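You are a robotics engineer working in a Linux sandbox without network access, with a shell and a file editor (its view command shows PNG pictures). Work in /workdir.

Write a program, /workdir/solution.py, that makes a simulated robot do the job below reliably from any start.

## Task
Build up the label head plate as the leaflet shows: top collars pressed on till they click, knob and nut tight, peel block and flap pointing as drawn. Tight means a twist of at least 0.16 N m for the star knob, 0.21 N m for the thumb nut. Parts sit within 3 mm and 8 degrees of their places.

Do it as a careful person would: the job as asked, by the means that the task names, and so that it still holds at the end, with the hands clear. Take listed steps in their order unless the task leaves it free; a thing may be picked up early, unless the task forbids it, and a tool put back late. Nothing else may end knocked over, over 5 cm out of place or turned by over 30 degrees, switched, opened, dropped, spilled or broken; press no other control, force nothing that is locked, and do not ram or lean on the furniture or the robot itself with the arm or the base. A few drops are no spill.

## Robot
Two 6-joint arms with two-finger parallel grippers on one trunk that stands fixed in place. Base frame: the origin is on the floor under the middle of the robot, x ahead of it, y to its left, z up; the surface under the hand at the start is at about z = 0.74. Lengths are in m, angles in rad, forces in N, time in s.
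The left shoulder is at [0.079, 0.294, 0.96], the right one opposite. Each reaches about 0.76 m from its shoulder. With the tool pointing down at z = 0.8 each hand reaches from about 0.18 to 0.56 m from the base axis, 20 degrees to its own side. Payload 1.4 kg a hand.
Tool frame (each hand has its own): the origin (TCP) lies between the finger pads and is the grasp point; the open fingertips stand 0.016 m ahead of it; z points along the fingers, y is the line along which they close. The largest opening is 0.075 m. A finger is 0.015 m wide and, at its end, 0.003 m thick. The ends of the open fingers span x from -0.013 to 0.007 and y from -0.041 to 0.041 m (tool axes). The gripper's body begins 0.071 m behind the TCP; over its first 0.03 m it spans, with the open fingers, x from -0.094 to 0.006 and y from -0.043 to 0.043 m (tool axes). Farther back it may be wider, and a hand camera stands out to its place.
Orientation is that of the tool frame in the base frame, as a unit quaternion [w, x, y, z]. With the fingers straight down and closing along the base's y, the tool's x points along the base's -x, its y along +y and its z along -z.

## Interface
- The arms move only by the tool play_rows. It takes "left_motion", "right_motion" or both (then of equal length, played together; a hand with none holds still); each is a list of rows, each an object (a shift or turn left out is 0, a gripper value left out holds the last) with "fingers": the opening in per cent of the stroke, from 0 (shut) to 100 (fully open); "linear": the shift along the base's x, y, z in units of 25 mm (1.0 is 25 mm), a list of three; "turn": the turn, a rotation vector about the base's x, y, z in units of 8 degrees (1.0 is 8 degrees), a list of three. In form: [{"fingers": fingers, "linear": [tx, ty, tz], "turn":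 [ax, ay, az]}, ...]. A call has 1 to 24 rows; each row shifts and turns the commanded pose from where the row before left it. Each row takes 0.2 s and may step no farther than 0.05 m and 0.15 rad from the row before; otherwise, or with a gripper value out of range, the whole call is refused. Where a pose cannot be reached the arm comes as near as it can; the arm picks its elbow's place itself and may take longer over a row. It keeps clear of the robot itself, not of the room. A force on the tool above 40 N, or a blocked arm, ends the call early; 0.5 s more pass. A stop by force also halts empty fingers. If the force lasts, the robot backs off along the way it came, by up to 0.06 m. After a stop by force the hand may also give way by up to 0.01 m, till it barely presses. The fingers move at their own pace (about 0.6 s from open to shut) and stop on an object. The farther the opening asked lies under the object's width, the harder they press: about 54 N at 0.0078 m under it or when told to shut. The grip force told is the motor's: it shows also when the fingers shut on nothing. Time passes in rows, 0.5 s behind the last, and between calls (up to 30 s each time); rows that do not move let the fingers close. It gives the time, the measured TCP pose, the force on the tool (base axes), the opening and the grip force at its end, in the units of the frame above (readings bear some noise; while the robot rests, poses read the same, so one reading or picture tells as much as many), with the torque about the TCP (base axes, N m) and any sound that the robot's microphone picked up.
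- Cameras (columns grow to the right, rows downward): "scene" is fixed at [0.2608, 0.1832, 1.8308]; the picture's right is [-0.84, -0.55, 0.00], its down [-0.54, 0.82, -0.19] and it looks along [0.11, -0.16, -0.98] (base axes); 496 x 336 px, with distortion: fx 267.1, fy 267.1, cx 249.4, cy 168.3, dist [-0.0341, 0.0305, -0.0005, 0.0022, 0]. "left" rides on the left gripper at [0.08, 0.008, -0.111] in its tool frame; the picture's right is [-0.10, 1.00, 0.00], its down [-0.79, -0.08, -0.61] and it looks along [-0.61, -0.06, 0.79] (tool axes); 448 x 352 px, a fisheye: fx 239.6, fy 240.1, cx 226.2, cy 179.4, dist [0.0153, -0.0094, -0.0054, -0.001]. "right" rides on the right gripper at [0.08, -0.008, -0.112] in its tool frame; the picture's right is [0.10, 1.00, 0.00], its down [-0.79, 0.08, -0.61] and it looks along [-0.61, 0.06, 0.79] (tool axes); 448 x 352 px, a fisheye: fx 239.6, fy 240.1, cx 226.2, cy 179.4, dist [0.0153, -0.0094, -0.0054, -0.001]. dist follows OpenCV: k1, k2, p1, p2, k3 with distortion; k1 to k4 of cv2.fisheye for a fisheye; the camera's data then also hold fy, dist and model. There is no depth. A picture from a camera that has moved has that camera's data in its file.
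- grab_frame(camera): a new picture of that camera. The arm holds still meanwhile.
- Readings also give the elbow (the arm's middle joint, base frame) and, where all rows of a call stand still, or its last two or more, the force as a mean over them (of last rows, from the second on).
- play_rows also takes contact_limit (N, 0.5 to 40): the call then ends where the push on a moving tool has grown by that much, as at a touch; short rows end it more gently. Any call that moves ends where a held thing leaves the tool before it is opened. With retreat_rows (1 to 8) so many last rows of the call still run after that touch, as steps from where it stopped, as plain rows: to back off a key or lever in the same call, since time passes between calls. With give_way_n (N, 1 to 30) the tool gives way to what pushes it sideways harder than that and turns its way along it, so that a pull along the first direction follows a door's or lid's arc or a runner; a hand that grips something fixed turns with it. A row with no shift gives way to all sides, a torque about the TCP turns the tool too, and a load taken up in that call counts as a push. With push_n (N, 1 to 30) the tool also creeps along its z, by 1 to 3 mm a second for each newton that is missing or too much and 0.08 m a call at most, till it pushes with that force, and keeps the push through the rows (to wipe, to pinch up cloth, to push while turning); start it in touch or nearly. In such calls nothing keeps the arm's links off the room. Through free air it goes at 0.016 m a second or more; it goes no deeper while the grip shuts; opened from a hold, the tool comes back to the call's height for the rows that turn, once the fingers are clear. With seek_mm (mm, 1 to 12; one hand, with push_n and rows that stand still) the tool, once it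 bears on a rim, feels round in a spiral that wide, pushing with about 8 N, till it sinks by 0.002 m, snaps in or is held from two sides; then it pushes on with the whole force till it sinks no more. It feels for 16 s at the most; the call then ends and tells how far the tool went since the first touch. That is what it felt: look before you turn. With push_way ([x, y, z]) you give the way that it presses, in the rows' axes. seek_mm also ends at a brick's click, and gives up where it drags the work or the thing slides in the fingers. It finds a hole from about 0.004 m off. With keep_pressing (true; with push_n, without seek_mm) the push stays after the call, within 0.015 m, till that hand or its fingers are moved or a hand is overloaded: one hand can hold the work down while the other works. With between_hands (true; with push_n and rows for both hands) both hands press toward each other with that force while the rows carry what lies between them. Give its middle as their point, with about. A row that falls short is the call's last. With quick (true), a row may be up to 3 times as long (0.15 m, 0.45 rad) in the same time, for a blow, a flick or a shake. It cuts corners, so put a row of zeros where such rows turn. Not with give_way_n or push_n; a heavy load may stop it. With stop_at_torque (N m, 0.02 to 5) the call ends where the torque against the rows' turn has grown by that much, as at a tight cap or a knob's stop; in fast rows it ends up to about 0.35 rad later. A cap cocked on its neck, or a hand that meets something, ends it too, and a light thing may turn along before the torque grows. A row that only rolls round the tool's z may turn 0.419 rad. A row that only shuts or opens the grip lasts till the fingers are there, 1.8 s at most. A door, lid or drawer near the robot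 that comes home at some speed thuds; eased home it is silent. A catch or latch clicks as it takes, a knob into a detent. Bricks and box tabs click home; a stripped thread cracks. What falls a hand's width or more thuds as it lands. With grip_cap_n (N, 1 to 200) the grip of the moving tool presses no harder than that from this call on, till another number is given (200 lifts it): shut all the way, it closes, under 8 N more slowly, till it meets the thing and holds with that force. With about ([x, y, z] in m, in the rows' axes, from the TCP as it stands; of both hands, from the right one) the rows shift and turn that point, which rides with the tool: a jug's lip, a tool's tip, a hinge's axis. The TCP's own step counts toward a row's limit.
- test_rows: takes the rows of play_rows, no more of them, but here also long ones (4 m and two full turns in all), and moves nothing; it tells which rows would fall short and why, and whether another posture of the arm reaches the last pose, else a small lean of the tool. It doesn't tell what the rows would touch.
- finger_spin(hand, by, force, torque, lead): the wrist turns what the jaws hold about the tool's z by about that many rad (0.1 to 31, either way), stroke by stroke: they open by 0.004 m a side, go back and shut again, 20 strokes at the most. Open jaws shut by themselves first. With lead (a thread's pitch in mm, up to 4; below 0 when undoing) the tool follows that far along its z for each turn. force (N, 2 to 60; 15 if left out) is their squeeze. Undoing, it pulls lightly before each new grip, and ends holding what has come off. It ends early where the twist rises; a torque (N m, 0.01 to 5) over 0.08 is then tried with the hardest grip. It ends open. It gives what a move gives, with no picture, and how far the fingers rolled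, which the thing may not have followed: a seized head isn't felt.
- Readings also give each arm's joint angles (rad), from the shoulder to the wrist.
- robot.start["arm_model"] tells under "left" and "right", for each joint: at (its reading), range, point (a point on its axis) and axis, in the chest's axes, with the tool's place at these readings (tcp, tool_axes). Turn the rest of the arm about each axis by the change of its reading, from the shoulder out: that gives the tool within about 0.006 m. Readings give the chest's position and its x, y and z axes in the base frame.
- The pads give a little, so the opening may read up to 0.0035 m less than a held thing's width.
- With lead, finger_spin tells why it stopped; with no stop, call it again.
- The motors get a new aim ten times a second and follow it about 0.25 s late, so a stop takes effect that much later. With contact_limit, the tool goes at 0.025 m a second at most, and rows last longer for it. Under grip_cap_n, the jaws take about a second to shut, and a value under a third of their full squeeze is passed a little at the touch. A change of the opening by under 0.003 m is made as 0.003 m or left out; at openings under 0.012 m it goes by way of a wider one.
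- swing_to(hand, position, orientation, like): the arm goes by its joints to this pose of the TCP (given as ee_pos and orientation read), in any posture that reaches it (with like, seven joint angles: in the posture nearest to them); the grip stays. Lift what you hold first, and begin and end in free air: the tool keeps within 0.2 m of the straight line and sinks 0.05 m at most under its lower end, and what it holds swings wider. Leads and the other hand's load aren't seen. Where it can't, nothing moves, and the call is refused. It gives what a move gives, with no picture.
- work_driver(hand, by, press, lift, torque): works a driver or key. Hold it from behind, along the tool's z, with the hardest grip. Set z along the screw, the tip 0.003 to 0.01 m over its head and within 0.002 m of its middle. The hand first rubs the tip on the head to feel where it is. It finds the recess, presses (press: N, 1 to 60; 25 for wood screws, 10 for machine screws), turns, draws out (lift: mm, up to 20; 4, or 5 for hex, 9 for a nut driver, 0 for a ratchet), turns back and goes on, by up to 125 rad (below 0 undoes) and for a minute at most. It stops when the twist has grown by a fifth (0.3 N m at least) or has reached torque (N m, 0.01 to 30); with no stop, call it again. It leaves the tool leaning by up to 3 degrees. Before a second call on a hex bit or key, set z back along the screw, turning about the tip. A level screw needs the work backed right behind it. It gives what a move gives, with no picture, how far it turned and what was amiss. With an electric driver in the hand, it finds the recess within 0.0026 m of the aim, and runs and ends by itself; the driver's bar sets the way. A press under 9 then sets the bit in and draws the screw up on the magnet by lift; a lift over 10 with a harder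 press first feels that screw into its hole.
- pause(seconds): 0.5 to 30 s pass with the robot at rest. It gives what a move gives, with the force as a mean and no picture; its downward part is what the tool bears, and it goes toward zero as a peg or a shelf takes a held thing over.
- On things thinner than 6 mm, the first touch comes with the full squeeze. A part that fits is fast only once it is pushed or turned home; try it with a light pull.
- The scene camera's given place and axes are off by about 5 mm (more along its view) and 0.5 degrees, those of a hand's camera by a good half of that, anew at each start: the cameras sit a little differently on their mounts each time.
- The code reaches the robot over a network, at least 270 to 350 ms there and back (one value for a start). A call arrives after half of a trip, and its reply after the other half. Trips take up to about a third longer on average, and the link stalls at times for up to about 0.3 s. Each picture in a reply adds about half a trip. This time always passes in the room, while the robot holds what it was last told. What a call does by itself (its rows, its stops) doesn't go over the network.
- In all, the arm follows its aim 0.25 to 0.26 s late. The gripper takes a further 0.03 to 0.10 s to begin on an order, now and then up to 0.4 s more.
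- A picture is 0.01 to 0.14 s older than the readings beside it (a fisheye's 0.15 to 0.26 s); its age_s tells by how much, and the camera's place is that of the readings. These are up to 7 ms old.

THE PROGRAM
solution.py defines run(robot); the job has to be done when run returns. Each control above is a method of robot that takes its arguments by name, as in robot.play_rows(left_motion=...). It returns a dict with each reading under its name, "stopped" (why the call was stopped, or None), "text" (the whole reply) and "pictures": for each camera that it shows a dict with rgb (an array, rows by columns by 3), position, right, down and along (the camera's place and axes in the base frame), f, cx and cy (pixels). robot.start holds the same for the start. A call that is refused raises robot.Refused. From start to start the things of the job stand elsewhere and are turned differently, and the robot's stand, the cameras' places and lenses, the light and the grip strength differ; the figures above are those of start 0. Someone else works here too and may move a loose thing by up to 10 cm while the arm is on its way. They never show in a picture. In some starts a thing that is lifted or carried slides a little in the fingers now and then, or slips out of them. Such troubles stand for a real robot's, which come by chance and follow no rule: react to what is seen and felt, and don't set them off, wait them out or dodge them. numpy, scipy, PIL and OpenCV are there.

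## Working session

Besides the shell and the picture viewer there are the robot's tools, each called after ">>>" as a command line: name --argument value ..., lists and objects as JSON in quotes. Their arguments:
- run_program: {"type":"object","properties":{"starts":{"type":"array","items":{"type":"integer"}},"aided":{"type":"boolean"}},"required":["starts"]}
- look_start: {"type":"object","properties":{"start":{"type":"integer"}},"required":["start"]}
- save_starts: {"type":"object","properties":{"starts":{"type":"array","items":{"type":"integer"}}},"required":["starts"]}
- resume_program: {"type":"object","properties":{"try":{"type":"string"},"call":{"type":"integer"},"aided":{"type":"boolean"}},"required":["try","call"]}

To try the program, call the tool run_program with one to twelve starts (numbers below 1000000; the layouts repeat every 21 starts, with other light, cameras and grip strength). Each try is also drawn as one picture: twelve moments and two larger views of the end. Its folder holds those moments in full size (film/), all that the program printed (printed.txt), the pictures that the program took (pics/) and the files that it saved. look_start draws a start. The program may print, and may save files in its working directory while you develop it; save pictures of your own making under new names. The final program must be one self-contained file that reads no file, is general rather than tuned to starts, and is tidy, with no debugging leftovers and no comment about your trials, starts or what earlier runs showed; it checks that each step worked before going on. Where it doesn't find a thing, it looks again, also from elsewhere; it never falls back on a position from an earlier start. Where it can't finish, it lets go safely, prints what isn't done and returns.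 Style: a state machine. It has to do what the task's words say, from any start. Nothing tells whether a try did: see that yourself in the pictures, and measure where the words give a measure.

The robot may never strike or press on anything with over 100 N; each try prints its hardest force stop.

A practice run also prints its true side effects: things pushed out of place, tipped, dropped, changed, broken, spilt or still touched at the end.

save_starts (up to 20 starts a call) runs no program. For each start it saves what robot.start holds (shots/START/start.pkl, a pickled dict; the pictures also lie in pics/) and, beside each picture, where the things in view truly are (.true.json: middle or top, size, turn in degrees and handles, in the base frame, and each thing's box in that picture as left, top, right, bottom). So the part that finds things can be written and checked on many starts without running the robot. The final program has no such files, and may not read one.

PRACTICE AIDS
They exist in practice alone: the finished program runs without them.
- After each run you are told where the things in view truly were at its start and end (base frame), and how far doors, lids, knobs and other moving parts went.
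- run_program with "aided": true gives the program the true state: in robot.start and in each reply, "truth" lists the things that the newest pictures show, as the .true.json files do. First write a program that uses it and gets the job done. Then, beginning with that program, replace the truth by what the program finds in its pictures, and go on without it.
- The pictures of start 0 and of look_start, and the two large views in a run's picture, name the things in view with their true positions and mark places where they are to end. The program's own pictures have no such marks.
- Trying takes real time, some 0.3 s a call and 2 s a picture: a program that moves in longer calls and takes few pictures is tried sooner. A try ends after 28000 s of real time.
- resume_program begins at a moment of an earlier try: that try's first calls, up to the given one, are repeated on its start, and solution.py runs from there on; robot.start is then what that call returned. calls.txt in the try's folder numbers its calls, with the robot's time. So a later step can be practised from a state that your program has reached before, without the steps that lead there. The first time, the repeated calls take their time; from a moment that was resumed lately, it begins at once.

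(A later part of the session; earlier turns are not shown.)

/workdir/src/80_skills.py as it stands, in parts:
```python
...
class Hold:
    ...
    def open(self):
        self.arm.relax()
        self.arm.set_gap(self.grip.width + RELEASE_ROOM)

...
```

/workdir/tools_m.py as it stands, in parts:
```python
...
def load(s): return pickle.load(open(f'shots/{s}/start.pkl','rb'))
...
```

```bash
cd /workdir && cat src/00_head.py src/80_skills.py src/90_job.py
```

```text
"""Builds up the label head plate in the order of its leaflet."""

import collections
import enum
import itertools
import math

import cv2
import numpy as np
from scipy.ndimage import gaussian_filter1d
from scipy.spatial import ConvexHull
from scipy.spatial.transform import Rotation



# ----------------------------------------------------------------------------------------------
# Skills
# ----------------------------------------------------------------------------------------------

DRAG_FORCE, DRAG_GAIN = 8.0, 0.13 / MM
POST_OPENING = 55 * MM
ENTERED = 3.5 * MM
WIDTH_LEEWAY = 3.5 * MM
SEATED_TWIST = 0.2
FIRM_TWIST = 0.5


def drag_plate(bench, arm, handle, shift):
    """Takes the plate by a post and slides it, stretch by stretch, for as long as its way looks clear."""
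    plate, leeway = bench.plate, Leeway(bench)

    def least_tilt(point):
        return next((tilt for tilt in TILTS for tool in [grip_at(point, arm.azimuth(point), tilt)]
                     if overreach(arm, tool, tool.raised(APPROACH)) < 1), TILTS[-1])

    def tool_at(share):
        point = origin + shift * share
        return grip_at(point, arm.azimuth(point), np.interp(share, [0, 1], tilts))

    def state_with_post_at(point):
        state, step = plate_state(bench), (point - plate.pose.apply(handle))[:2] / 10
        for _ in range(10):
            state = pulled(state, handle[:2], step)
        return state

    origin = plate.pose.apply(handle)
    tilts = [least_tilt(origin), least_tilt(origin + shift)]
    bench.use(arm)
    arm.travel(tool_at(0).raised(APPROACH), POST_OPENING)
    if not bench.observe(arm, plate).seen[plate] or np.linalg.norm(plate.pose.apply(handle) - origin) > 10 * MM:
        return
    origin = plate.pose.apply(handle)
    arm.slide(tool_at(0), 0.015)
    arm.set_gap(0.0)
    force = unit(shift) * DRAG_FORCE
    for share in [*np.linspace(0, 1, 1 + math.ceil(np.linalg.norm(shift) / 0.05))[1:], 1, 1]:
        goal = origin + shift * share
        if arm.gap < 4 * MM or leeway.room(state_with_post_at(goal)) < 0:
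            break
        arm.slide(arm.straining(tool_at(share), force), 0.012, heed=0.0)
        state = state_with_post_at(arm.pose.apply(PAD))
        plate.put(Pose.level([*state[:2], PLATE_TOP], state[2]), spread(5, 0.5, 0.1, 4))
        bench.observe(arm, plate)
        miss = (goal - arm.pose.apply(PAD)) * [1, 1, 0]
        force += miss * DRAG_GAIN
        if (share == 1 and miss @ unit(shift) < 6 * MM) or np.linalg.norm(force) > 2.5 * DRAG_FORCE:
            break
    arm.relax()
    arm.set_gap(POST_OPENING)
    arm.slide(arm.pose.raised(APPROACH), 0.015)
    plate.loosen(spread(4, 0, 0, 2))


class Hold:
    """A part in an arm's fingers, on its way to the place of a step."""

    def __init__(self, bench, arm, part, step):
        self.bench, self.arm, self.part, self.step = bench, arm, part, step
        self.grip = GRIPS[part.shape]
        self.yaw = 0.0
        self.attempts = 0

    @property
    def firm(self):
        return abs(self.arm.gap - self.grip.width) < WIDTH_LEEWAY

    @property
    def height(self):
        """How high the part's underside is over the plate."""
        return self.bench.plate.pose.local(self.part.pose.apply(self.grip.point * [1, 1, 0]))[2]

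    def tool_for(self, pose):
        return pose @ self.part.variable.value.inverse()

    def tool(self, height, turn=0.0):
        """The tool's pose that has the part upright at this height over its place."""
        return self.tool_for(self.bench.plate.pose @ self.step.on_plate(height, self.yaw + turn))

    def close(self):
        """Shuts the fingers, which centre the part between them; tells whether they hold it."""
        self.arm.set_gap(0.0)
        if self.firm:
            self.part.attach(self.arm)
            self.part.loosen(np.array([0.5 * MM, 3 * MM, 0.5 * MM, 1 * DEG, 0.7 * DEG, 1 * DEG]))
            held = self.part.variable.value
            self.part.constrain(held.shifted(held.apply(self.grip.point) * [0, -1, 0]),
                                np.array([np.inf, 0.3 * MM, np.inf, np.inf, np.inf, np.inf]))
        return self.firm

    def open(self):
        self.arm.relax()
        self.arm.set_gap(self.grip.width + RELEASE_ROOM)

    def look(self):
        """Follows the part and the plate; tells whether the plate is where it is believed to be."""
        return self.bench.observe(self.arm, self.bench.plate, self.part).seen[self.bench.plate] is not False

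    def hover(self, height):
        """Brings the part to rest right over its place, in two ever shorter moves."""
        for above, pace in ((9 * MM, 0.006), (5 * MM, 0.002)):
            self.arm.slide(self.tool(height + above), pace, heed=0.5)
            self.look()

    def wriggle(self, start, end, radius, push=0.0):
        """Lowers the part in small circles, so that it finds its post, and ends with the given push."""
        heights = np.r_[np.arange(start, end, -0.6 * MM), np.full(round(1.5 * push), end)]
        forces = np.interp(range(len(heights)), [0.4 * len(heights), 0.8 * len(heights)], [0.0, push])
        poses = []
        for row, (height, force) in enumerate(zip(heights, forces)):
            swing = radius * min(1.0, (len(heights) - 1 - row) / 2)
            turn = swing / (23 * MM) * math.sin(0.86 * row) * self.step.square
            pose = self.tool(height, turn).shifted(direction(1.26 * row) * swing)
            poses.append(self.arm.straining(pose, -UP * force))
        self.arm.follow(poses + poses[-1:] * SETTLING_ROWS, heed=0.0)

    def touches(self, height):
        """Takes in that the part's underside bears on something at this height."""
        def on_plate():
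            return self.bench.plate.pose.inverse() @ self.part.pose

        self.bench.belief.fuse(on_plate, self.part.inputs | self.bench.plate.inputs,
                               on_plate().raised(height - self.height), np.diag([0, 0, (1.0 * MM) ** -2, 0, 0, 0]))

    def press(self):
        """Pushes the part down ever harder; tells whether it clicked."""
        arm, tool, heard = self.arm, self.tool(self.step.seat), len(self.arm.sounds)
        for force in (8, 16, 21, 26, 30, 34):
            reply = arm.slide(arm.straining(tool, -UP * force), 0.012, heed=0.0)
            if reply["stopped"] or "snap" in arm.sounds[heard:]:
                break
        arm.relax()
        return "snap" in arm.sounds[heard:]

    def free_turn(self, way):
        """How far the hand can turn the part about its post, counter-clockwise for a way of 1."""
        obstacles = self.bench.obstacles(self.tool(self.step.seat).p - UP * 10 * MM, self.part)
        for turn in np.arange(10, 200, 10) * DEG:
            tool = self.tool(self.step.rest, way * turn)
            if (abs(swing_of(self.arm, tool)) > 95 * DEG or not self.arm.reaches(tool)
                    or crowding(tool, self.grip.width + RELEASE_ROOM, obstacles) == math.inf):
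                return turn - 10 * DEG
        return turn

    def screw(self, height, angle):
        """Turns the part clockwise down its thread until the twist rises; gives the angle that it went."""
        arm, before = self.arm, self.arm.pose
        way = eased(lambda share: self.tool(height - MM - share * angle / math.tau * THREAD_PITCH, -share * angle))
        arm.follow(way + way[-1:] * 2, heed=0.0, stop_at_torque=0.35)
        went = angle / 2 + wrap(-bearing((arm.pose.R @ before.R.T)[:, 0]) - angle / 2)
        self.yaw -= went
        return went

    def resists_pull(self):
        """Whether the part stays down under a light pull."""
        start, before = self.arm.pose, self.height
        self.arm.slide(start.raised(15 * MM), 0.006, heed=0.0)
        stays = self.height < before + 6 * MM
        if stays:
            self.arm.slide(start, 0.006, heed=0.0)
        return stays

    def tighten(self):
        """Twists on in small steps, till the twist is firm or grows no more; gives the greatest twist."""
        arm, twists = self.arm, [abs(self.arm.moment[2])]
        while max(twists) < FIRM_TWIST and (len(twists) < 5 or twists[-1] > max(twists[:-3]) + 0.03):
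            arm.follow([arm.target.nudged(np.r_[0, 0, 0, -2 * DEG * UP])] * 3, heed=0.0)
            twists.append(abs(arm.moment[2]))
            self.yaw -= 2 * DEG
        return max(twists)


# ----------------------------------------------------------------------------------------------
# The job as a state machine: each state has a method of its name that returns the next state
# ----------------------------------------------------------------------------------------------

State = enum.Enum("State", "FIND_PLATE CALIBRATE SURVEY ARRANGE CHOOSE SEARCH PICK CARRY SET_DOWN INSERT SEAT "
                           "PRESS ENGAGE REGRIP TURN TIGHTEN RELEASE VERIFY LOST GIVE_UP FINISH")

VISITS_PER_STEP = {State.SEARCH: 4, State.SET_DOWN: 4, State.INSERT: 20, State.SEAT: 20, State.ENGAGE: 8, State.PRESS: 5,
                   State.REGRIP: 45, State.TURN: 45, State.TIGHTEN: 30, State.CHOOSE: 16, State.CARRY: 16}
ATTEMPTS_PER_HOLD = 4
MOST_PULLS = 7
SWEEP = [(30, 0.48), (55, 0.5), (45, 0.3), (0, 0.27), (5, 0.48), (-25, 0.48), (-45, 0.33)]
PLATE_VIEWS = [(0.32, 0, 0), (0.27, 55, 0), (0.27, -55, 0), (0.25, 0, 20), (0.26, 0, -10)]


class Job:
    def __init__(self, robot):
        self.robot = robot
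        self.bench = Bench(robot)
        self.steps = list(LEAFLET)
        self.visits = collections.Counter()
        self.surveyed = self.plate_trusted = False
        self.pulls = 0
        self.arranged_at = None
        self.last_seen = None
        self.grasp = self.hold = None
        self.shunned = []
        self.thread_height = 0.0

    @property
    def step(self):
        return self.steps[0]

    def run(self, state=State.FIND_PLATE):
        while state is not State.FINISH:
            self.visits[state] += 1
            if state is not State.GIVE_UP and self.visits[state] > VISITS_PER_STEP.get(state, 12):
                state = State.GIVE_UP
            try:
                state = getattr(self, state.name.lower())()
            except self.robot.Refused as refusal:
                print("refused:", refusal)
                state = State.FINISH if state is State.GIVE_UP else State.GIVE_UP
        self.finish()

    def sweep(self):
        """Pictures of the table from place to place, with the points that they aim at."""
        for arm in self.bench.arms:
            for angle, radius in SWEEP:
                point = arm.base + radius * direction(arm.inward * angle * DEG) + UP * TABLE
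                view = self.bench.look_at(arm, point)
                if view:
                    yield view, point

    def find_plate(self):
        bench, plate = self.bench, self.bench.plate
        arms = sorted(bench.arms, key=lambda arm: arm.radius(plate.pose.p)) if plate.found else []
        views = itertools.chain((bench.look_at(arm, plate.pose.p) for arm in ([self.hold.arm] if self.hold else arms)),
                                (view for view, _ in self.sweep()))
        if not any(view and view.seen[plate] for view in views):
            return State.FIND_PLATE if self.visits[State.FIND_PLATE] < 2 else State.GIVE_UP
        if self.hold:
            self.plate_trusted = True
            return State.CARRY
        return State.ARRANGE if self.surveyed else State.CALIBRATE

    def calibrate(self):
        """Looks at the plate from many sides, which tells how each arm's readings are off."""
        bench = self.bench
        for arm in sorted(bench.arms, key=lambda arm: arm.parked):
            views = [bench.look_at(arm, bench.plate.pose.p, distance, roll * DEG, tilt * DEG)
                     for distance, roll, tilt in PLATE_VIEWS]
            for view in views:
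                if view and view.seen[bench.plate]:
                    bench.map.add(view)
        return State.CHOOSE if self.surveyed else State.SURVEY

    def survey(self):
        for view, point in self.sweep():
            self.bench.take_stock(view, point, 0.2)
        self.surveyed = True
        return State.ARRANGE

    def arrange(self):
        """Slides the plate to where the hands reach all of its posts."""
        pull = self.pulls < MOST_PULLS and best_pull(self.bench, self.steps, self.pulls >= MOST_PULLS - 2)
        if pull:
            self.pulls += 1
            drag_plate(self.bench, *pull)
            return State.FIND_PLATE
        moved, self.pulls, self.arranged_at = self.pulls, 0, self.bench.plate.pose
        return State.CALIBRATE if moved else State.CHOOSE

    def choose(self):
        """Picks the part and the grasp for the next step; failing that, one for moving the part nearer."""
        bench, parts = self.bench, self.bench.loose(self.step.shape)
        if np.abs(bench.plate.pose.apply(PLATE.corners) - self.arranged_at.apply(PLATE.corners)).max() > 25 * MM:
            return State.ARRANGE
        options = [best_grasp(bench, part, part.pose, self.step, self.shunned) for part in parts]
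        options += [(100 + cost, grasp) for part in parts for cost, grasp in grasps(bench, part, part.pose)[:1]]
        self.grasp = min(options, key=lambda option: option[0], default=(0, None))[1]
        return State.PICK if self.grasp else State.SEARCH

    def search(self):
        """Looks for the next step's part where it was last seen, then all over the table."""
        bench, known = self.bench, len(self.bench.loose(self.step.shape))
        near = [] if self.last_seen is None else [
            (arm, self.last_seen, roll) for arm in sorted(bench.arms, key=lambda arm: arm.radius(self.last_seen))[:1]
            for roll in (0, 50 * DEG, -50 * DEG)]
        for view, point in itertools.chain(((bench.look_at(arm, point, 0.26, roll), point) for arm, point, roll in near),
                                           self.sweep()):
            if view:
                bench.take_stock(view, point, 0.2)
            if len(bench.loose(self.step.shape)) > known:
                break
        return State.CHOOSE

    def pick(self):
        bench, grasp, arm = self.bench, self.grasp, self.grasp.arm
        expected = grasp.part.pose
        self.last_seen = expected.apply(grasp.grip.point * [1, 1, 0])
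        bench.use(arm)
        arm.travel(grasp.tool.raised(APPROACH), grasp.opening)
        bench.take_stock(bench.observe(arm), self.last_seen, 0.13)
        found = [part for part in bench.loose(self.step.shape) if np.linalg.norm(part.pose.p - expected.p) < 12 * MM
                 and (grasp.grip.headings is None or abs(wrap(part.pose.yaw - expected.yaw)) < 15 * DEG)]
        if not found:
            return State.CHOOSE
        part = grasp.part = found[0]
        hold = Hold(bench, arm, part, self.step)
        for above in (22 * MM, 0.0):
            arm.slide(grasp.tool.raised(above), 0.012)
            if bench.observe(arm, part).seen[part] is False:
                break
        else:
            if np.linalg.norm(arm.pose.p - grasp.tool.p) > 2 * MM:
                arm.slide(grasp.tool)
            if hold.close():
                self.hold = hold
                arm.slide(arm.pose.raised(APPROACH), 0.015)
                bench.observe(arm, part)
                return State.CARRY if hold.firm else State.LOST
            arm.set_gap(grasp.opening)
            self.shunned.append(grasp.heading)
        arm.slide(arm.pose.raised(APPROACH), 0.015)
        return State.CHOOSE

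    def carry(self):
        hold, arm, step = self.hold, self.hold.arm, self.step
        cost, yaw = best_placing(self.bench, arm, hold.part, hold.part.variable.value, step)
        if yaw is None:
            return State.SET_DOWN
        hold.yaw = yaw
        if step.twist:
            hold.yaw += min(hold.free_turn(1), 50 * DEG)
        arm.travel(hold.tool(hover_height(step)))
        if not hold.firm:
            return State.LOST
        trusted, self.plate_trusted = self.plate_trusted, False
        return State.INSERT if hold.look() or trusted else State.FIND_PLATE

    def set_down(self):
        """Leaves the part on the table, where it can be taken in a better way."""
        hold, arm, part = self.hold, self.hold.arm, self.hold.part
        pose = resting_pose(self.bench, arm, part, self.step) or self.grasp.origin
        arm.travel(hold.tool_for(pose).raised(APPROACH))
        if not hold.firm:
            return State.LOST
        self.bench.observe(arm, part)
        arm.slide(hold.tool_for(pose).raised(-3 * MM), 0.008, heed=0.0)
        hold.open()
        part.put(Pose.level([*part.pose.p[:2], pose.p[2]], part.pose.yaw), spread(3, 0.4, 0.1, 3))
        self.hold = None
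        arm.slide(arm.pose.raised(APPROACH), 0.015)
        return State.CHOOSE

    def insert(self):
        """Threads the part onto each post that it meets; each new attempt feels about more widely."""
        hold, step = self.hold, self.step
        attempt = hold.attempts
        if attempt == ATTEMPTS_PER_HOLD:
            return State.SET_DOWN
        hold.attempts += 1
        for top in step.entries:
            if hold.height < top - ENTERED:
                continue
            hold.hover(top)
            if not hold.firm:
                return State.LOST
            hold.wriggle(top + 3 * MM, top - 8 * MM, (1.2 + 0.6 * attempt) * MM,
                         5.0 if step.clicks else min(4.0, 1.5 * attempt))
            if hold.height > top - ENTERED and step.rest < top - ENTERED:
                hold.touches(top - 0.5 * MM)
                return State.INSERT if hold.firm else State.LOST
        return State.SEAT

    def seat(self):
        """Slides the part down its post."""
        hold, step = self.hold, self.step
        if hold.height > step.rest + 3 * MM:
            hold.arm.slide(hold.tool(step.rest - 4 * MM), 0.004, heed=0.0)
        for push in (4.0, 9.0):
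            if hold.height > step.rest + 2.5 * MM:
                hold.wriggle(step.rest, step.rest - 4 * MM, 1.5 * MM, push)
                hold.look()
        if not hold.firm:
            return State.LOST
        if hold.height > step.rest + 4 * MM:
            hold.arm.slide(hold.tool(hover_height(step)), 0.008)
            return State.INSERT if hold.look() else State.FIND_PLATE
        return State.ENGAGE if step.twist else State.PRESS if step.clicks else State.RELEASE

    def press(self):
        hold = self.hold
        if hold.press():
            return State.RELEASE
        if not hold.firm:
            return State.LOST
        if self.visits[State.PRESS] > 1 and hold.resists_pull():
            return State.RELEASE
        hold.look()
        return State.PRESS

    def engage(self):
        """Starts the thread, and tries it with a light pull before the fingers let go."""
        hold, step = self.hold, self.step
        went = hold.screw(step.rest - 4 * MM, hold.free_turn(-1))
        if hold.resists_pull():
            self.thread_height = step.rest - went / math.tau * THREAD_PITCH
            return State.REGRIP
        if not hold.firm:
            return State.LOST
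        hold.arm.slide(hold.tool(hover_height(step)), 0.008)
        return State.CARRY

    def regrip(self):
        """Lets go, turns back, and takes the threaded part from straight above."""
        bench, hold, step = self.bench, self.hold, self.step
        arm, part = hold.arm, hold.part
        hold.open()
        axis = bench.plate.pose @ step.on_plate(self.thread_height, hold.yaw)
        point = axis.apply(hold.grip.point)
        part.put(grip_at(point, arm.azimuth(point)).inverse() @ axis, np.zeros(6), arm)
        hold.yaw += hold.free_turn(1)
        goal, held = hold.tool(self.thread_height), part.variable.value
        part.put(step.on_plate(self.thread_height, hold.yaw), np.zeros(6), bench.plate)
        turn = swing_of(arm, goal) - swing_of(arm, arm.target)
        start, rest = arm.target, (arm.target.turned(point, turn)).twist_to(goal)
        way = eased(lambda share: start.turned(point, turn * share).nudged(rest * share))
        arm.follow(way + way[-1:] * 3, heed=0.3)
        bench.observe(arm, bench.plate)
        part.put(held, np.zeros(6), arm)
        if np.linalg.norm(hold.tool(self.thread_height).p - arm.pose.p) > 2.5 * MM:
            arm.slide(hold.tool(self.thread_height), heed=0.3)
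        arm.set_gap(0.0)
        return State.TURN if hold.firm else State.LOST

    def turn(self):
        hold = self.hold
        room = hold.free_turn(-1)
        went = hold.screw(self.thread_height, room)
        self.thread_height = max(self.step.seat, self.thread_height - went / math.tau * THREAD_PITCH)
        return State.TIGHTEN if went < room - 10 * DEG or abs(hold.arm.moment[2]) > SEATED_TWIST else State.REGRIP

    def tighten(self):
        """Ends the turning once the part is near its seat and takes well over the twist that is asked."""
        twist = self.hold.tighten()
        if twist > self.step.twist + 0.15 and self.thread_height < self.step.seat + 2.5 * MM:
            return State.RELEASE
        return State.TURN if twist < SEATED_TWIST and self.hold.free_turn(-1) > 45 * DEG else State.REGRIP

    def release(self):
        hold, step = self.hold, self.step
        hold.open()
        hold.part.put(step.on_plate(step.seat, hold.yaw), np.zeros(6), self.bench.plate)
        self.hold = None
        hold.arm.slide(hold.arm.pose.raised(hover_height(step) - step.seat + 15 * MM), 0.015)
        return State.VERIFY

    def verify(self):
        """Looks whether the part sits at its place, if need be from several sides."""
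        bench, step, arm, part = self.bench, self.step, self.grasp.arm, self.grasp.part
        place = bench.plate.pose.apply(step.place + UP * step.seat)
        views = itertools.chain([bench.observe(arm, bench.plate)], (bench.look_at(arm, place, 0.22, roll * DEG, 15 * DEG)
                                                      for roll in (45, -45, 0)))
        if any(view and bench.sits(view, part, step) for view in views):
            self.steps.pop(0)
            self.visits.clear()
            self.shunned, self.last_seen = [], None
            return State.CHOOSE if self.steps else State.FINISH
        part.found, part.parent, self.last_seen = False, None, place
        return State.SEARCH

    def lost(self):
        """The part has left the fingers."""
        arm, part = self.hold.arm, self.hold.part
        self.last_seen = arm.pose.p * [1, 1, 0] + UP * TABLE
        part.found, part.parent, self.hold = False, None, None
        arm.travel(arm.pose.raised(max(0.0, TRAVEL_HEIGHT - arm.pose.p[2])), GRIPS[part.shape].width + RELEASE_ROOM)
        return State.SEARCH

    def give_up(self):
        """Leaves a held part on its thread, or else on the table."""
        hold = self.hold
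        if hold and hold.firm and not (hold.height < self.step.entries[0] - MM and self.visits[State.SEAT]):
            self.set_down()
        elif hold:
            hold.open()
        return State.FINISH

    def finish(self):
        for arm in self.bench.arms:
            arm.park()
        if self.steps:
            print("not done:", ", ".join(step.shape.name for step in self.steps))


def run(robot):
    Job(robot).run()
```

```bash
cd /workdir && cat dev/harness.py dev/e_all.py dev/e_drop.py dev/lib.py dev/t_stray.py dev/dropset.py dev/sum.py; ls runs
```

```text
# ---- dev harness
import pickle, io, time, traceback, zlib, base64
np.set_printoptions(precision=1, suppress=True, linewidth=170)
FITS = []; SNAPS = {}; LINES = []
U = np.array([1e3, 1e3, 1e3, 57.3, 57.3, 57.3])
SHN = {'label head plate': PLATE, 'wipe-down flap': FLAP, **{s.name: s for s in GRIPS}}
class Rec:
    def __init__(s, robot):
        s.r = robot; s.log = [('start', {}, robot.start)]; s.start = robot.start; s.Refused = robot.Refused; s.truth = robot.start.get('truth'); s.t = 0; s.base = 0
    def __getattr__(s, n):
        f = getattr(s.r, n)
        def g(**k):
            r = f(**k); s.log.append((n, k, r)); s.t = r.get('t', s.t)
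            if n == 'grab_frame': s.truth = r.get('truth')
            if r.get('stopped') and 'stop_at_torque' not in k: say('  STOPPED', r['stopped'][:150])
            if r.get('heard'): say('  heard', r['heard'])
            return r
        return g
    def save(s):
        pickle.dump(s.log, open('log.pkl', 'wb')); pickle.dump(FITS, open('fits.pkl', 'wb')); pickle.dump(SNAPS, open('snaps.pkl', 'wb'))
        open('trace.txt', 'w').write('\n'.join(LINES) + '\n')
REC = None
def say(*a):
    LINES.append('%4d %4.0f ' % (REC.base + len(REC.log) - 1, REC.t) + ' '.join(str(x) for x in a))
def true_pose(t):
    sh = SHN[t['name']]; y = t['yaw'] * DEG; c = np.array(t['centre'], float)
    c[2] = PLATE_TOP if sh is PLATE else c[2] - sh.height / 2
    return Pose.level(c - direction(y) * {FLAP: .0193, PEEL_BLOCK: .0353}.get(sh, 0), y)
def err(th):
    c = [(true_pose(t), t) for t in (REC.truth or []) if SHN.get(t['name']) is th.shape]
    if not c: return ''
    p, t = min(c, key=lambda x: np.linalg.norm(x[0].p - th.pose.p))
    return 'err%s yaw%.1f lean%.0f/%s' % ((th.pose.p - p.p) * 1e3, wrap(th.pose.yaw - p.yaw, th.shape.period or 1e-9) / DEG, th.pose.lean / DEG, t.get('tilt'))
_fit = Fit.__init__; LASTFIT = {}
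def _fit2(self, view, shape, *a, **k):
    _fit(self, view, shape, *a, **k); LASTFIT.setdefault(shape, []).append(self)
Fit.__init__ = _fit2
def keep(f):
    if f.count >= 12 and hasattr(f, 'edges'): FITS.append((REC.base + len(REC.log) - 1, f.shape.name, f.view.project(f.pose.apply(f.points)), f.edges, f.strong, f.quality))
def fs(sh):
    F = LASTFIT.get(sh, [])[:2]
    for f in F[-1:]: keep(f)
    return '/'.join('n%d%s q%.2f s%.1f' % (f.count, '(%d)' % f.expected if f.expected > f.count + 3 else '', f.quality, f.surprise) + (' c%.1f' % f.colour_miss if sh is not PLATE and f.count >= 12 else '') for f in F)
def wrapm(cls, name, after):
    f = getattr(cls, name)
    def g(self, *a, **k):
        r = f(self, *a, **k); after(self, r, *a, **k); return r
    setattr(cls, name, g)
def _obs(b, v, arm, *things):
    say('  see', arm.side[0], ' | '.join('%s %s %s %s' % (t.shape.name[:5], str(s)[0], fs(t.shape), err(t)) for t, s in v.seen.items())); LASTFIT.clear()
wrapm(Bench, 'observe', _obs); FUSED = [0]
wrapm(Fit, 'fuse_into', lambda f, r, th: FUSED.__setitem__(0, th.variable.value.p[2]))
def _stock(b, r, v, c, rad):
    say('  stock', ' '.join(p.shape.name[:2] + p.shape.name[-2:] for p in b.loose()))
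    if REC.truth:
        for p in b.loose():
            c = [np.linalg.norm((true_pose(t).p - p.pose.p)[:2]) for t in REC.truth if SHN.get(t['name']) is p.shape]
            if c and .03 < min(c) and np.linalg.norm((p.pose.p - v.camera.p)[:2]) < .2: say('    odd', p.shape.name, p.pose.p * 1e3, err(p))
    LASTFIT.clear()
wrapm(Bench, 'take_stock', _stock)
def _sits(b, r, v, part, step):
    f = LASTFIT[part.shape][-1]; LASTFIT[part.shape] = [f]
    say('  sits', r, fs(part.shape), 'share %.2f' % f.share, 'z%.1f' % (FUSED[0] * 1e3 - step.seat * 1e3), err(part)); LASTFIT.clear()
wrapm(Bench, 'sits', _sits)
def rel(h):
    q = h.bench.plate.pose.inverse() @ h.part.pose
    return 'at%s lean%.1f yaw%.1f gap%.1f' % ((q.p - h.step.place) * 1e3, q.lean / DEG, wrap(q.yaw - h.yaw) / DEG, h.arm.gap * 1e3)
def frc(h):
    r = [x[2] for x in REC.log if x[0] != 'grab_frame'][-1]; return 'F%s M%.2f' % (np.array(r[h.arm.side + '_ft_force']), h.arm.moment[2])
for n in 'hover wriggle press screw resists_pull tighten touches'.split():
    wrapm(Hold, n, lambda h, r, *a, n=n, **k: say(' ', n, '' if r is None else round(float(r), 2), rel(h), frc(h)))
wrapm(Hold, 'close', lambda h, r: say('  close', r, 'gap%.1f' % (h.arm.gap * 1e3), h.part.variable.value.apply(h.grip.point) * 1e3 if r else ''))
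_drag = drag_plate
def drag_plate(b, arm, h, sh):
    p = b.plate.pose; _drag(b, arm, h, sh); say('  drag', arm.side, h * 1e3, sh * 1e3, p.p * 1e3, round(p.yaw / DEG), '->', b.plate.pose.p * 1e3, round(b.plate.pose.yaw / DEG))
SHARED = [PLATE, *GRIPS, *GRIPS.values(), *LEAFLET, *State]
class Pk(pickle.Pickler):
    def persistent_id(s, o):
        if o is REC: return 'robot'
        if type(o).__name__ in ('Shape', 'Grip', 'Step', 'State'): return next(i for i, x in enumerate(SHARED) if x is o)
    def reducer_override(s, o):
        if isinstance(o, type) and globals().get(o.__name__) is o: return eval, ('__import__("builtins")._G["%s"]' % o.__name__,)
        if type(o).__name__ == 'TableMap': return type(o), (), {'bare': o.bare}
        return NotImplemented
class Un(pickle.Unpickler):
    def persistent_load(s, i): return REC if i == 'robot' else SHARED[i]
import builtins; builtins._G = globals()
def snap(job, state):
    f = io.BytesIO(); Pk(f).dump((job, state)); return zlib.compress(f.getvalue())
def unsnap(b): return Un(io.BytesIO(zlib.decompress(b))).load()
DEPTH = [0]
def wrap_state(st):
    name = st.name.lower(); f = getattr(Job, name)
    def g(job):
        if st.name not in ('TURN', 'REGRIP') or job.visits[st] % 4 == 1:
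            try: SNAPS[(REC.base + len(REC.log) - 1, st.name)] = snap(job, st)
            except Exception as e: say('snap failed', repr(e))
        x = ''
        if st is State.PICK: x = '%s tilt%.0f swing%.0f %s' % (job.grasp.arm.side, job.grasp.tilt / DEG, swing_of(job.grasp.arm, job.grasp.tool) / DEG, job.grasp.part.pose.p * 1e3)
        say(st.name, job.step.shape.name if job.steps else '', job.visits[st], x); t = time.process_time()
        if st.name in ('LOST', 'GIVE_UP', 'SEARCH', 'SET_DOWN'): print(LINES[-1])
        r = f(job)
        if time.process_time() - t > 8: say('  cpu %.0f' % (time.process_time() - t))
        if job.steps and len(job.steps) <= STOP_AT: return State.FINISH
        return r
    setattr(Job, name, g)
for st in State: wrap_state(st)
STOP_AT = 0; RESUME = None
def main(r):
    if RESUME:
        r.base, b = RESUME; job, st = unsnap(base64.b64decode(b)); job.visits[st] -= 1; job.run(st)
    else: Job(r).run()
def run(robot):
    global REC
    REC = Rec(robot); t = time.time()
    try: main(REC)
    except Exception: say(traceback.format_exc()); print('CRASH', LINES[-1][-200:])
    finally: REC.save(); print('calls', len(REC.log), 'pics', sum(x[0] == 'grab_frame' for x in REC.log), 't', REC.t, 'real %.0f' % (time.time() - t))
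STOP_AT = 0
def main(r):
    job = Job(r); b = job.bench
    job.find_plate(); job.calibrate(); job.survey()
    rng = np.random.default_rng(int(abs(b.plate.pose.p[0]) * 1e5))
    def things(): return r.grab_frame(camera='scene')['truth']
    for k in [3, 6, 11, 13, 14, 12, 9, 0, 10, 4, 7, 5]:
        job.steps = [LEAFLET[k]]; job.hold = None; job.visits.clear()
        for _ in range(3):
            opts = [x for p in b.loose(job.step.shape) for x in grasps(b, p, p.pose)[:1]]
            if not opts: break
            job.grasp = min(opts, key=lambda x: x[0])[1]
            if job.pick() is State.CARRY: break
        if not job.hold: continue
        h = job.hold; arm = h.arm; before = things()
        goal = b.plate.pose.apply(job.step.place); start = arm.pose
        tilted = rng.random() < 0.4
        for _ in range(50):
            p = start.p + (goal - start.p) * rng.uniform(0.15, 0.95); p[2] = TRAVEL_HEIGHT
            t = Pose(start.R, p).turned(p, arm.azimuth(p) - arm.azimuth(start.p))
            if tilted: t = t.nudged(np.r_[0, 0, 0, direction(rng.uniform(0, 6.3)) * rng.uniform(25, 55) * DEG])
            if arm.reaches(t): break
        else: t = start.raised(TRAVEL_HEIGHT - start.p[2])
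        arm.travel(t); at = arm.pose.p
        arm.set_gap(STROKE); r.pause(seconds=1.5)
        h.part.found, h.part.parent, job.hold = False, None, None
        after = things(); mine = [x for x in after if SHN.get(x['name']) is job.step.shape]
        old = [np.array(x['centre']) for x in before if x['name'] == mine[0]['name']] if mine else []
        new = [x for x in mine if all(np.linalg.norm(x['centre'] - o) > .01 for o in old)]
        if not new: say('DROP', job.step.shape.name, tilted, 'gone'); print(LINES[-1]); continue
        x = new[0]; c = np.array(x['centre']); c0 = true_pose([x for x in after if 'plate' in x['name']][0])
        say('DROP', job.step.shape.name, tilted, 'from', at * 1e3, 'to', c * 1e3, 'tilt', x['tilt'], 'foot', x['foot_top_z'][0], 'overplate', bool(PLATE.prisms[0].distance(at_height(c0.local(at[None]), -MM))[0] < 0))
        aim = c * [1, 1, 0] + UP * TABLE + np.r_[rng.normal(0, .02, 2), 0]; arm = min(b.arms, key=lambda a: a.radius(aim)); views = []
        for d, roll, tilt in [(0.22, 0, 0), (0.22, 65, 0), (0.22, -65, 0), (0.2, 0, -25)]:
            v = b.look_at(arm, aim, d, roll * DEG, tilt * DEG)
            if v: views.append((len(REC.log) - 1, v.joints))
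        job.dropped = (k, x, b.arms.index(arm), views, aim, tilted); SNAPS[(len(REC.log) - 1, 'DROP')] = snap(job, State.SEARCH)
    job.steps = []; job.finish()
import sys, os, pickle, glob, time, subprocess
sys.path[:0]=['/workdir']
import tools_m as M
exec(subprocess.check_output('cat /workdir/src/*.py'+('' if os.environ.get('BARE') else ' /workdir/dev/harness.py'),shell=True).decode())
np.set_printoptions(precision=2, suppress=True, linewidth=170)
class Fake:
    Refused=type('Refused',(Exception,),{})
    def __init__(s,start): s.start=start
SH={'label head plate':PLATE,'wipe-down flap':FLAP,**{s.name:s for s in GRIPS}}
def tpose(t):
    sh=SH[t['name']]; y=t['yaw']*DEG; c=np.array(t['centre'],float); c[2]=PLATE_TOP if sh is PLATE else t['foot_top_z'][0]
    c-=direction(y)*{FLAP:.0193,PEEL_BLOCK:.0353}.get(sh,0)
    return Pose.level(c,y)
def setview(arm,rep):
    pic=rep['pictures'][arm.side]; arm._take_reading(camera_pose(pic)@arm.nominal_mount.inverse()); return View(arm,pic)
def overlay(rgb,items,z=3,box=None):
    im=M.up(M.gam(rgb,0.7),z).copy()
    for px,ed,st in items:
        for p,e,s in zip(px,ed,st):
            cv2.circle(im,tuple(((p+.5)*z*16-8).astype(int)),24,(255,0,0),-1,shift=4)
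            if s: cv2.circle(im,tuple(((e+.5)*z*16-8).astype(int)),18,(0,255,0),-1,shift=4)
    if box is not None: x,y,w=[int(v*z) for v in box]; im=np.pad(im,((w,w),(w,w),(0,0)))[y:y+2*w,x:x+2*w]
    return im
def fitpx(f): return f.view.project(f.pose.apply(f.points)),f.edges,f.strong
def snaps(run): return pickle.load(open(M.rundir(run)+'/snaps.pkl','rb'))
def jobat(run,state=None,call=None,k=0):
    global REC
    REC=Rec(Fake(M.load(0))); S=snaps(run)
    key=[x for x in S if state in (None,x[1]) and call in (None,x[0])][k]
    return unsnap(S[key])[0]
def mapim(b,extra=()):
    m=b.map; im=np.zeros(TableMap.CELLS+(3,),np.uint8); im[m.bare]=(0,90,0)
    im=cv2.resize(np.ascontiguousarray(im[::-1,::-1][:,30:310]),None,fx=2,fy=2,interpolation=cv2.INTER_NEAREST)
    px=lambda P:np.int32(np.c_[(.7-P[:,1])*400,(.85-P[:,0])*400])
    for pose,col in [(b.plate.pose,(255,0,0)),*extra]:
        cv2.polylines(im,[px(pose.apply(PLATE.prisms[0].top))],True,col,1)
        for p in px(pose.apply(at_height(np.array(POSTS)*MM,0))): cv2.circle(im,tuple(p),2,col,-1)
    for p in b.loose(): cv2.circle(im,tuple(px(p.pose.p[None])[0]),3,(255,255,255),-1)
    return im
os_=__import__('os'); exec(open('dev/lib.py').read()); exec(open('dev/dropset.py').read())
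Fit.__init__=_fit
part=int(sys.argv[1]); only=sys.argv[2:]; res=[]
for n,(run,c,job,sh,x,V,aim,tilted,off) in enumerate(dropset()):
    if n%2!=part or len(V)<3 or (only and not any(o in sh.name or o=='%s_%d'%(run[3:],c) for o in only)): continue
    b=job.bench; t0=time.time(); R=b.strays(V[:3],sh,aim,0.1); tc=np.array(x['centre'])+off
    def d(p): return np.linalg.norm(p.apply(sh.middle)-tc)*1e3
    def le(p):
        a=p.lean/DEG; return min(abs(a-x['tilt']),abs(180-a-x['tilt']) if sh.reversible else 999)
    good=[r for r,p in R if d(p)<8 and le(p)<15]; bad=[(r,d(p),p.lean/DEG) for r,p in R if not(d(p)<8 and le(p)<15)]
    ok=bool(good) and (not bad or good[0]>bad[0][0])
    print('OK ' if ok else 'BAD',run[3:],c,sh.name[:5],x['tilt'],'%.2f d%.1f l%.0f'%(good[0],*[(d(p),le(p)) for r,p in R if r==good[0]][0]) if good else '-','| %.2f d%.0f l%.0f'%bad[0] if bad else '','%.0fs'%(time.time()-t0),flush=True)
def dropset():
    global REC
    for s in (2,5,9,10,11,13):
        run='28_%d'%s; L=M.log(run); REC=Rec(Fake(L[0][2]))
        for key,blob in snaps(run).items():
            if key[1]!='DROP': continue
            job=unsnap(blob)[0]; k,x,ai,views,aim,tilted=job.dropped; arm=job.bench.arms[ai]; V=[]
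            for c,j in views:
                v=View(arm,L[c][2]['pictures'][arm.side]); v.joints=j; v.gap=STROKE; V.append(v)
            tp=[t for t in L[key[0]][2].get('truth',[]) if 'plate' in t['name']] or [t for t in L[0][2]['truth'] if 'plate' in t['name']]
            off=(job.bench.plate.pose.p-tpose(tp[0]).p)*[1,1,0]
            yield run,key[0],job,LEAFLET[k].shape,x,V,aim,tilted,off
# sum.py RUN... : one line per step: states visited
import sys,re,glob
for pat in sys.argv[1:]:
  for d in sorted(glob.glob('runs/%03d_start%s'%(int(pat.split('_')[0]),pat.split('_')[1] if '_' in pat else '*'))):
    out=[];cur=[];name=None
    for l in open(d+'/trace.txt'):
        m=re.match(r'\s*(\d+)\s+(\d+) ([A-Z_]+) ([a-z -]*?) ?(\d+)',l)
        if 'STOPPED' in l: cur.append('!%s:%s'%(l.split()[0],'left' if 'left the tool' in l else l.split('STOPPED')[1].strip()[:60]))
        elif 'heard' in l and 'snap' not in l: cur.append('(%s)'%l.split('heard')[1].strip())
        elif 'sits False' in l: cur.append('nosit')
        elif m:
            s=m.group(3)
            if s=='CHOOSE' and m.group(5)=='1' or s=='FINISH': out.append((name,cur)); cur=[]; name=m.group(4)[:5]+'@'+m.group(1)
            cur.append(s)
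    out.append((name,cur)); res=[]
    for name,cur in out:
        c={}
        for s in cur: c[s]=c.get(s,0)+1
        odd=['%s%s'%(s.lower(),n if n>1 else '') for s,n in c.items() if (n>1 and s not in('CHOOSE','REGRIP')) or s not in 'FINISH CHOOSE PICK CARRY INSERT SEAT PRESS ENGAGE REGRIP TURN TIGHTEN RELEASE VERIFY CALIBRATE SURVEY'.split()]
        if odd: res.append('%s[%s]'%(name or '',' '.join(odd)))
    print(d[5:],' '.join(res))
002_start1
003_start3
004_start3
005_start3
006_start3
007_start2
008_start2
008_start6
009_start2
010_start2
011_start0
012_start0
013_start0
014_start0
015_start0
016_start0
017_start12
018_start12
019_start12
020_start12
021_start12
022_start33
022_start54
023_start105
023_start106
023_start107
023_start108
023_start109
023_start110
023_start111
023_start112
023_start113
023_start114
023_start115
023_start116
024_start3
025_start0
025_start3
025_start4
025_start7
026_start0
026_start1
026_start3
026_start4
026_start7
026_start8
027_start0
027_start1
027_start4
027_start8
028_start10
028_start11
028_start13
028_start2
028_start5
028_start9
```

```bash
cd /workdir && python --version && grep -h DROP runs/028_*/trace.txt | awk '{$1="";$2="";print}' | cut -c1-150 | sort | awk '{printf "%s\n",$0}' | sed 's/  */ /g' | sed 's/from \[[^]]*\]//' | head -80; python - <<'E'
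import json,glob
f=sorted(glob.glob('shots/0/pics/*scene*.true.json'))[0]
for t in (lambda d: d if isinstance(d,list) else d.get('things',d))(json.load(open(f))):
    if 'tray' in t['name'] or 'leaflet' in t['name']: print(t)
E
```

```text
Python 3.13.15
 DROP clamp disc False  to [ 469. -405. 748.] tilt 180 foot 0.744 overplate False
 DROP clamp disc False  to [ 508. -383. 748.] tilt 0 foot 0.744 overplate False
 DROP clip-on collar False  to [275. -28. 749.] tilt 180 foot 0.74 overplate False
 DROP clip-on collar False  to [540. 147. 749.] tilt 0 foot 0.74 overplate True
 DROP clip-on collar False  to [515. 202. 753.] tilt 0 foot 0.744 overplate False
 DROP clip-on collar False  to [527. 184. 759.] tilt 20 foot 0.741 overplate False
 DROP clip-on collar False  to [527. 202. 753.] tilt 0 foot 0.744 overplate False
 DROP clip-on collar False  to [579. 225. 753.] tilt 0 foot 0.744 overplate False
 DROP clip-on collar False  to [603. 135. 753.] tilt 0 foot 0.744 overplate False
 DROP clip-on collar True  to [518. -44. 764.] tilt 0 foot 0.755 overplate True
 DROP clip-on collar True  to [537. 75. 758.] tilt 117 foot 0.734 overplate False
 DROP clip-on collar True  to [500. 15. 773.] tilt 95 foot 0.747 overplate True
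 DROP clip-on collar True  to [505. 245. 758.] tilt 118 foot 0.733 overplate False
 DROP drive roller False  to [ 456. -370. 762.] tilt 90 foot 0.732 overplate False
 DROP drive roller False  to [ 391. -313. 757.] tilt 0 foot 0.74 overplate False
 DROP drive roller False  to [ 196. -496. 762.] tilt 90 foot 0.732 overplate False
 DROP drive roller False  to [ 476. -290. 766.] tilt 90 foot 0.742 overplate False
 DROP drive roller False  to [ 470. -236. 766.] tilt 90 foot 0.742 overplate False
 DROP drive roller False  to [ 523. -327. 761.] tilt 0 foot 0.744 overplate False
 DROP flap False  to [ 434. -414. 758.] tilt 45 foot 0.737 overplate False
 DROP flap True  to [ 359. -219. 762.] tilt 90 foot 0.746 overplate True
 DROP flap True  to [ 404. -178. 768.] tilt 0 foot 0.755 overplate True
 DROP flap True  to [ 508. -229. 754.] tilt 90 foot 0.738 overplate False
 DROP flap True  to [ 715. -140. 747.] tilt 90 foot 0.731 overplate False
 DROP flap True  to [704. -88. 756.] tilt 90 foot 0.732 overplate True
 DROP flat collar False  to [298. -4. 755.] tilt 34 foot 0.737 overplate False
 DROP flat collar False  to [441. 217. 757.] tilt 25 foot 0.741 overplate False
 DROP flat collar False  to [474. 143. 767.] tilt 20 foot 0.753 overplate False
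 DROP flat collar False  to [478. 169. 750.] tilt 0 foot 0.744 overplate False
 DROP flat collar True  to [494. 149. 750.] tilt 180 foot 0.744 overplate False
 DROP flat collar True  to [536. 283. 762.] tilt 90 foot 0.737 overplate False
 DROP guide roller False  to [318. -31. 752.] tilt 90 foot 0.738 overplate False
 DROP guide roller False  to [364. 49. 752.] tilt 90 foot 0.737 overplate False
 DROP guide roller False  to [473. 33. 757.] tilt 0 foot 0.744 overplate False
 DROP guide roller False  to [483. 115. 757.] tilt 0 foot 0.744 overplate False
 DROP guide roller False  to [466. 151. 751.] tilt 90 foot 0.737 overplate False
 DROP guide roller False  to [508. 95. 768.] tilt 0 foot 0.755 overplate True
 DROP guide roller False  to [498. 290. 757.] tilt 0 foot 0.744 overplate False
 DROP guide roller False  to [530. 245. 757.] tilt 0 foot 0.744 overplate False
 DROP guide roller False  to [538. 233. 757.] tilt 0 foot 0.744 overplate False
 DROP guide roller False  to [541. 165. 757.] tilt 0 foot 0.744 overplate False
 DROP guide roller True  to [506. 259. 757.] tilt 0 foot 0.744 overplate False
 DROP guide roller True  to [526. 172. 755.] tilt 90 foot 0.74 overplate False
 DROP guide roller True  to [484. -83. 767.] tilt 90 foot 0.752 overplate True
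 DROP guide roller True  to [618. -67. 753.] tilt 180 foot 0.74 overplate False
 DROP guide roller True  to [544. 15. 768.] tilt 0 foot 0.755 overplate True
 DROP guide roller True  to [538. 11. 753.] tilt 0 foot 0.74 overplate False
 DROP guide roller True  to [567. 61. 751.] tilt 90 foot 0.737 overplate False
 DROP guide roller True  to [933. 261. 752.] tilt 90 foot 0.737 overplate False
 DROP peel block False  to [ 397. -314. 752.] tilt 90 foot 0.74 overplate False
 DROP peel block False  to [ 524. -231. 757.] tilt 5 foot 0.744 overplate False
 DROP peel block True  to [ 350. -327. 752.] tilt 90 foot 0.74 overplate False
 DROP peel block True  to [ 477. -143. 767.] tilt 90 foot 0.755 overplate True
 DROP peel block True  to [ 411. -215. 752.] tilt 90 foot 0.74 overplate True
 DROP peel block True  to [ 574. -219. 759.] tilt 6 foot 0.744 overplate False
 DROP star knob False  to [ 445. -348. 758.] tilt 148 foot 0.736 overplate True
 DROP star knob False  to [ 554. -325. 749.] tilt 180 foot 0.74 overplate True
 DROP star knob False  to [ 388. -402. 757.] tilt 33 foot 0.737 overplate False
 DROP star knob False  to [ 507. -286. 771.] tilt 0 foot 0.762 overplate False
 DROP star knob True  to [ 586. -293. 753.] tilt 0 foot 0.744 overplate False
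 DROP star knob True  to [ 611. -320. 753.] tilt 0 foot 0.744 overplate False
 DROP thumb nut False  to [ 378. -273. 763.] tilt 0 foot 0.755 overplate True
 DROP thumb nut False  to [ 423. -169. 763.] tilt 0 foot 0.755 overplate True
 DROP thumb nut False  to [ 453. -442. 757.] tilt 156 foot 0.742 overplate False
 DROP thumb nut True  to [ 577. -373. 758.] tilt 90 foot 0.742 overplate False
 DROP thumb nut True  to [ 636. -230. 748.] tilt 0 foot 0.74 overplate False
 DROP thumb nut True  to [ 631. -407. 757.] tilt 155 foot 0.741 overplate False
```

```bash
cd /workdir && ls shots/0 shots/0/pics; python - <<'E'
import json,glob
f=[x for x in glob.glob('shots/0/**/*.true.json',recursive=True) if 'scene' in x][0]
d=json.load(open(f))
for t in (d if isinstance(d,list) else d.get('things',d)):
    if 'tray' in t['name'] or 'leaflet' in t['name']: print(t)
E
cat tools_m.py tools_e.py dev/ov.py; cp -r src src_bak_027
```

```text
shots/0:
pics
start.pkl

shots/0/pics:
000_left.json
000_left.png
000_left.true.json
000_right.json
000_right.png
000_right.true.json
000_scene.json
000_scene.png
000_scene.true.json
import pickle, numpy as np, cv2, json
def load(s): return pickle.load(open(f'shots/{s}/start.pkl','rb'))
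def mont(ims, cols, path):
    h=max(i.shape[0] for i in ims); w=max(i.shape[1] for i in ims)
    rows=(len(ims)+cols-1)//cols
    M=np.zeros((rows*h,cols*w,3),np.uint8)
    for k,i in enumerate(ims):
        r,c=divmod(k,cols); M[r*h:r*h+i.shape[0],c*w:c*w+i.shape[1]]=i
    cv2.imwrite(path,M[:,:,::-1])
def truth(s):
    th={}
    for c in ['scene','left','right']:
        for t in json.load(open(f'shots/{s}/pics/000_{c}.true.json'))['things']:
            th[(t['name'],tuple(t['centre']))]=t
    return list(th.values())
def ray(p,uv):
    uv=np.array(uv,float).reshape(-1,1,2)
    K=np.array([[p['f'],0,p['cx']],[0,p.get('fy',p['f']),p['cy']],[0,0,1]])
    if p.get('model')=='fisheye': n=cv2.fisheye.undistortPoints(uv,K,np.array(p['dist'],float)).reshape(-1,2)
    else: n=cv2.undistortPoints(uv,K,np.array(p.get('dist',np.zeros(5)),float)).reshape(-1,2)
    return n[:,:1]*np.array(p['right'])+n[:,1:]*np.array(p['down'])+np.array(p['along'])
def onz(p,uv,z):
    d=ray(p,uv); o=np.array(p['position']); return o+d*((z-o[2])/d[:,2:3])
def proj(p,P):
    P=np.asarray(P,float); sh=P.shape[:-1]
    d=P.reshape(-1,3)-np.array(p['position'])
    x,y,z=d@np.array(p['right']),d@np.array(p['down']),d@np.array(p['along'])
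    k=p['dist']
    if p['model']=='fisheye':
        r=np.hypot(x,y)+1e-12; t=np.arctan2(r,z); t2=t*t
        s=t*(1+t2*(k[0]+t2*(k[1]+t2*(k[2]+t2*k[3]))))/r
        u,v=x*s,y*s
    else:
        a,b=x/z,y/z; r2=a*a+b*b; s=1+r2*(k[0]+r2*(k[1]+r2*k[4]))
        u=a*s+2*k[2]*a*b+k[3]*(r2+2*a*a); v=b*s+k[2]*(r2+2*b*b)+2*k[3]*a*b
    return np.stack([u*p['f']+p['cx'],v*p['fy']+p['cy']],-1).reshape(sh+(2,))
def rect(p,o,ex,ey,w,h,res):
    X,Y=np.meshgrid((np.arange(int(w/res))+.5)*res-w/2,(np.arange(int(h/res))+.5)*res-h/2)
    uv=proj(p,np.array(o)+X[...,None]*np.array(ex)+Y[...,None]*np.array(ey)).astype(np.float32)
    return cv2.remap(p['rgb'],uv[...,0],uv[...,1],cv2.INTER_CUBIC)
def gain(im,q=99):
    return np.clip(im*(245/np.percentile(im,q)),0,255).astype(np.uint8)
import glob
def rundir(n=None):
    if isinstance(n,str): return glob.glob('runs/%03d_start%s'%(int(n.split('_')[0]),n.split('_')[1]))[0]
    if n is not None and n>999: return glob.glob(f'runs/{int(str(n)[:2]):03d}_start{str(n)[2:]}')[0]
    return sorted(glob.glob('runs/*'))[-1] if n is None else glob.glob(f'runs/{n:03d}_*')[0]
def log(n=None): return pickle.load(open(rundir(n)+'/log.pkl','rb'))
def pics(n=None): return [list(x[2]['pictures'].values())[0] for x in log(n) if x[0]=='grab_frame']
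def up(im,f): return cv2.resize(im,None,fx=f,fy=f,interpolation=cv2.INTER_CUBIC)
def gam(im,g=0.6): return (255*(im/255.)**g).astype(np.uint8)
def lab(im,s):
    im=np.ascontiguousarray(im); cv2.putText(im,str(s),(3,15),0,0.55,(255,255,0),1); return im
def sub(f,a,b,n=1):
    f='/workdir/'+f; s=open(f).read(); assert a in s,(f,a); open(f,'w').write(s.replace(a,b,n))
def between(f,a,b,new):
    """replace from the start of a up to (not including) b"""
    f='/workdir/'+f; s=open(f).read(); i=s.index(a); j=len(s) if b is None else s.index(b,i+len(a)); open(f,'w').write(s[:i]+new+s[j:])
# ov.py RUN CALL... : pictures with the last fits drawn in
exec(open('dev/lib.py').read())
run=sys.argv[1]; L=M.log(run); F=pickle.load(open(M.rundir(run)+'/fits.pkl','rb')); base=min(k[0] for k in snaps(run)); ims=[]
for c in sys.argv[2:]:
    c,*box=map(int,c.split(',')); i=c-base
    while L[i][0]!='grab_frame': i-=1
    rgb=list(L[i][2]['pictures'].values())[0]['rgb']
    z=1.4 if not box else 220/box[2]
    ims.append(M.lab(overlay(rgb,[f[2:5] for f in F if f[0]==c],z,box or None),c))
M.mont(ims,2 if len(ims)<5 else 3,'tmp/a.png')
```

```bash
cd /workdir && python - <<'E'
import json,glob
d=json.load(open('shots/0/pics/000_scene.true.json'))
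for t in d['things']: print({k:v for k,v in t.items() if k not in('box',)}) if 'collar' not in t['name'] and 'roller' not in t['name'] else 0
E
```

```text
{'name': 'label head plate', 'centre': [0.523, 0.032, 0.774], 'size': [0.3, 0.17, 0.068], 'yaw': -94.0, 'tilt': 0, 'foot_top_z': [0.74, 0.808]}
{'name': 'clamp disc', 'centre': [0.513, -0.287, 0.748], 'size': [0.034, 0.034, 0.009], 'yaw': -99.0, 'tilt': 0, 'foot_top_z': [0.744, 0.753]}
{'name': 'peel block', 'centre': [0.585, -0.268, 0.753], 'size': [0.107, 0.024, 0.018], 'yaw': -99.0, 'tilt': 0, 'foot_top_z': [0.744, 0.762]}
{'name': 'wipe-down flap', 'centre': [0.651, -0.269, 0.757], 'size': [0.061, 0.022, 0.026], 'yaw': -99.0, 'tilt': 0, 'foot_top_z': [0.744, 0.77]}
{'name': 'star knob', 'centre': [0.503, -0.348, 0.753], 'size': [0.037, 0.035, 0.019], 'yaw': -9.0, 'tilt': 0, 'foot_top_z': [0.744, 0.763]}
{'name': 'thumb nut', 'centre': [0.632, -0.373, 0.752], 'size': [0.028, 0.028, 0.016], 'yaw': -9.0, 'tilt': 0, 'foot_top_z': [0.744, 0.76]}
```

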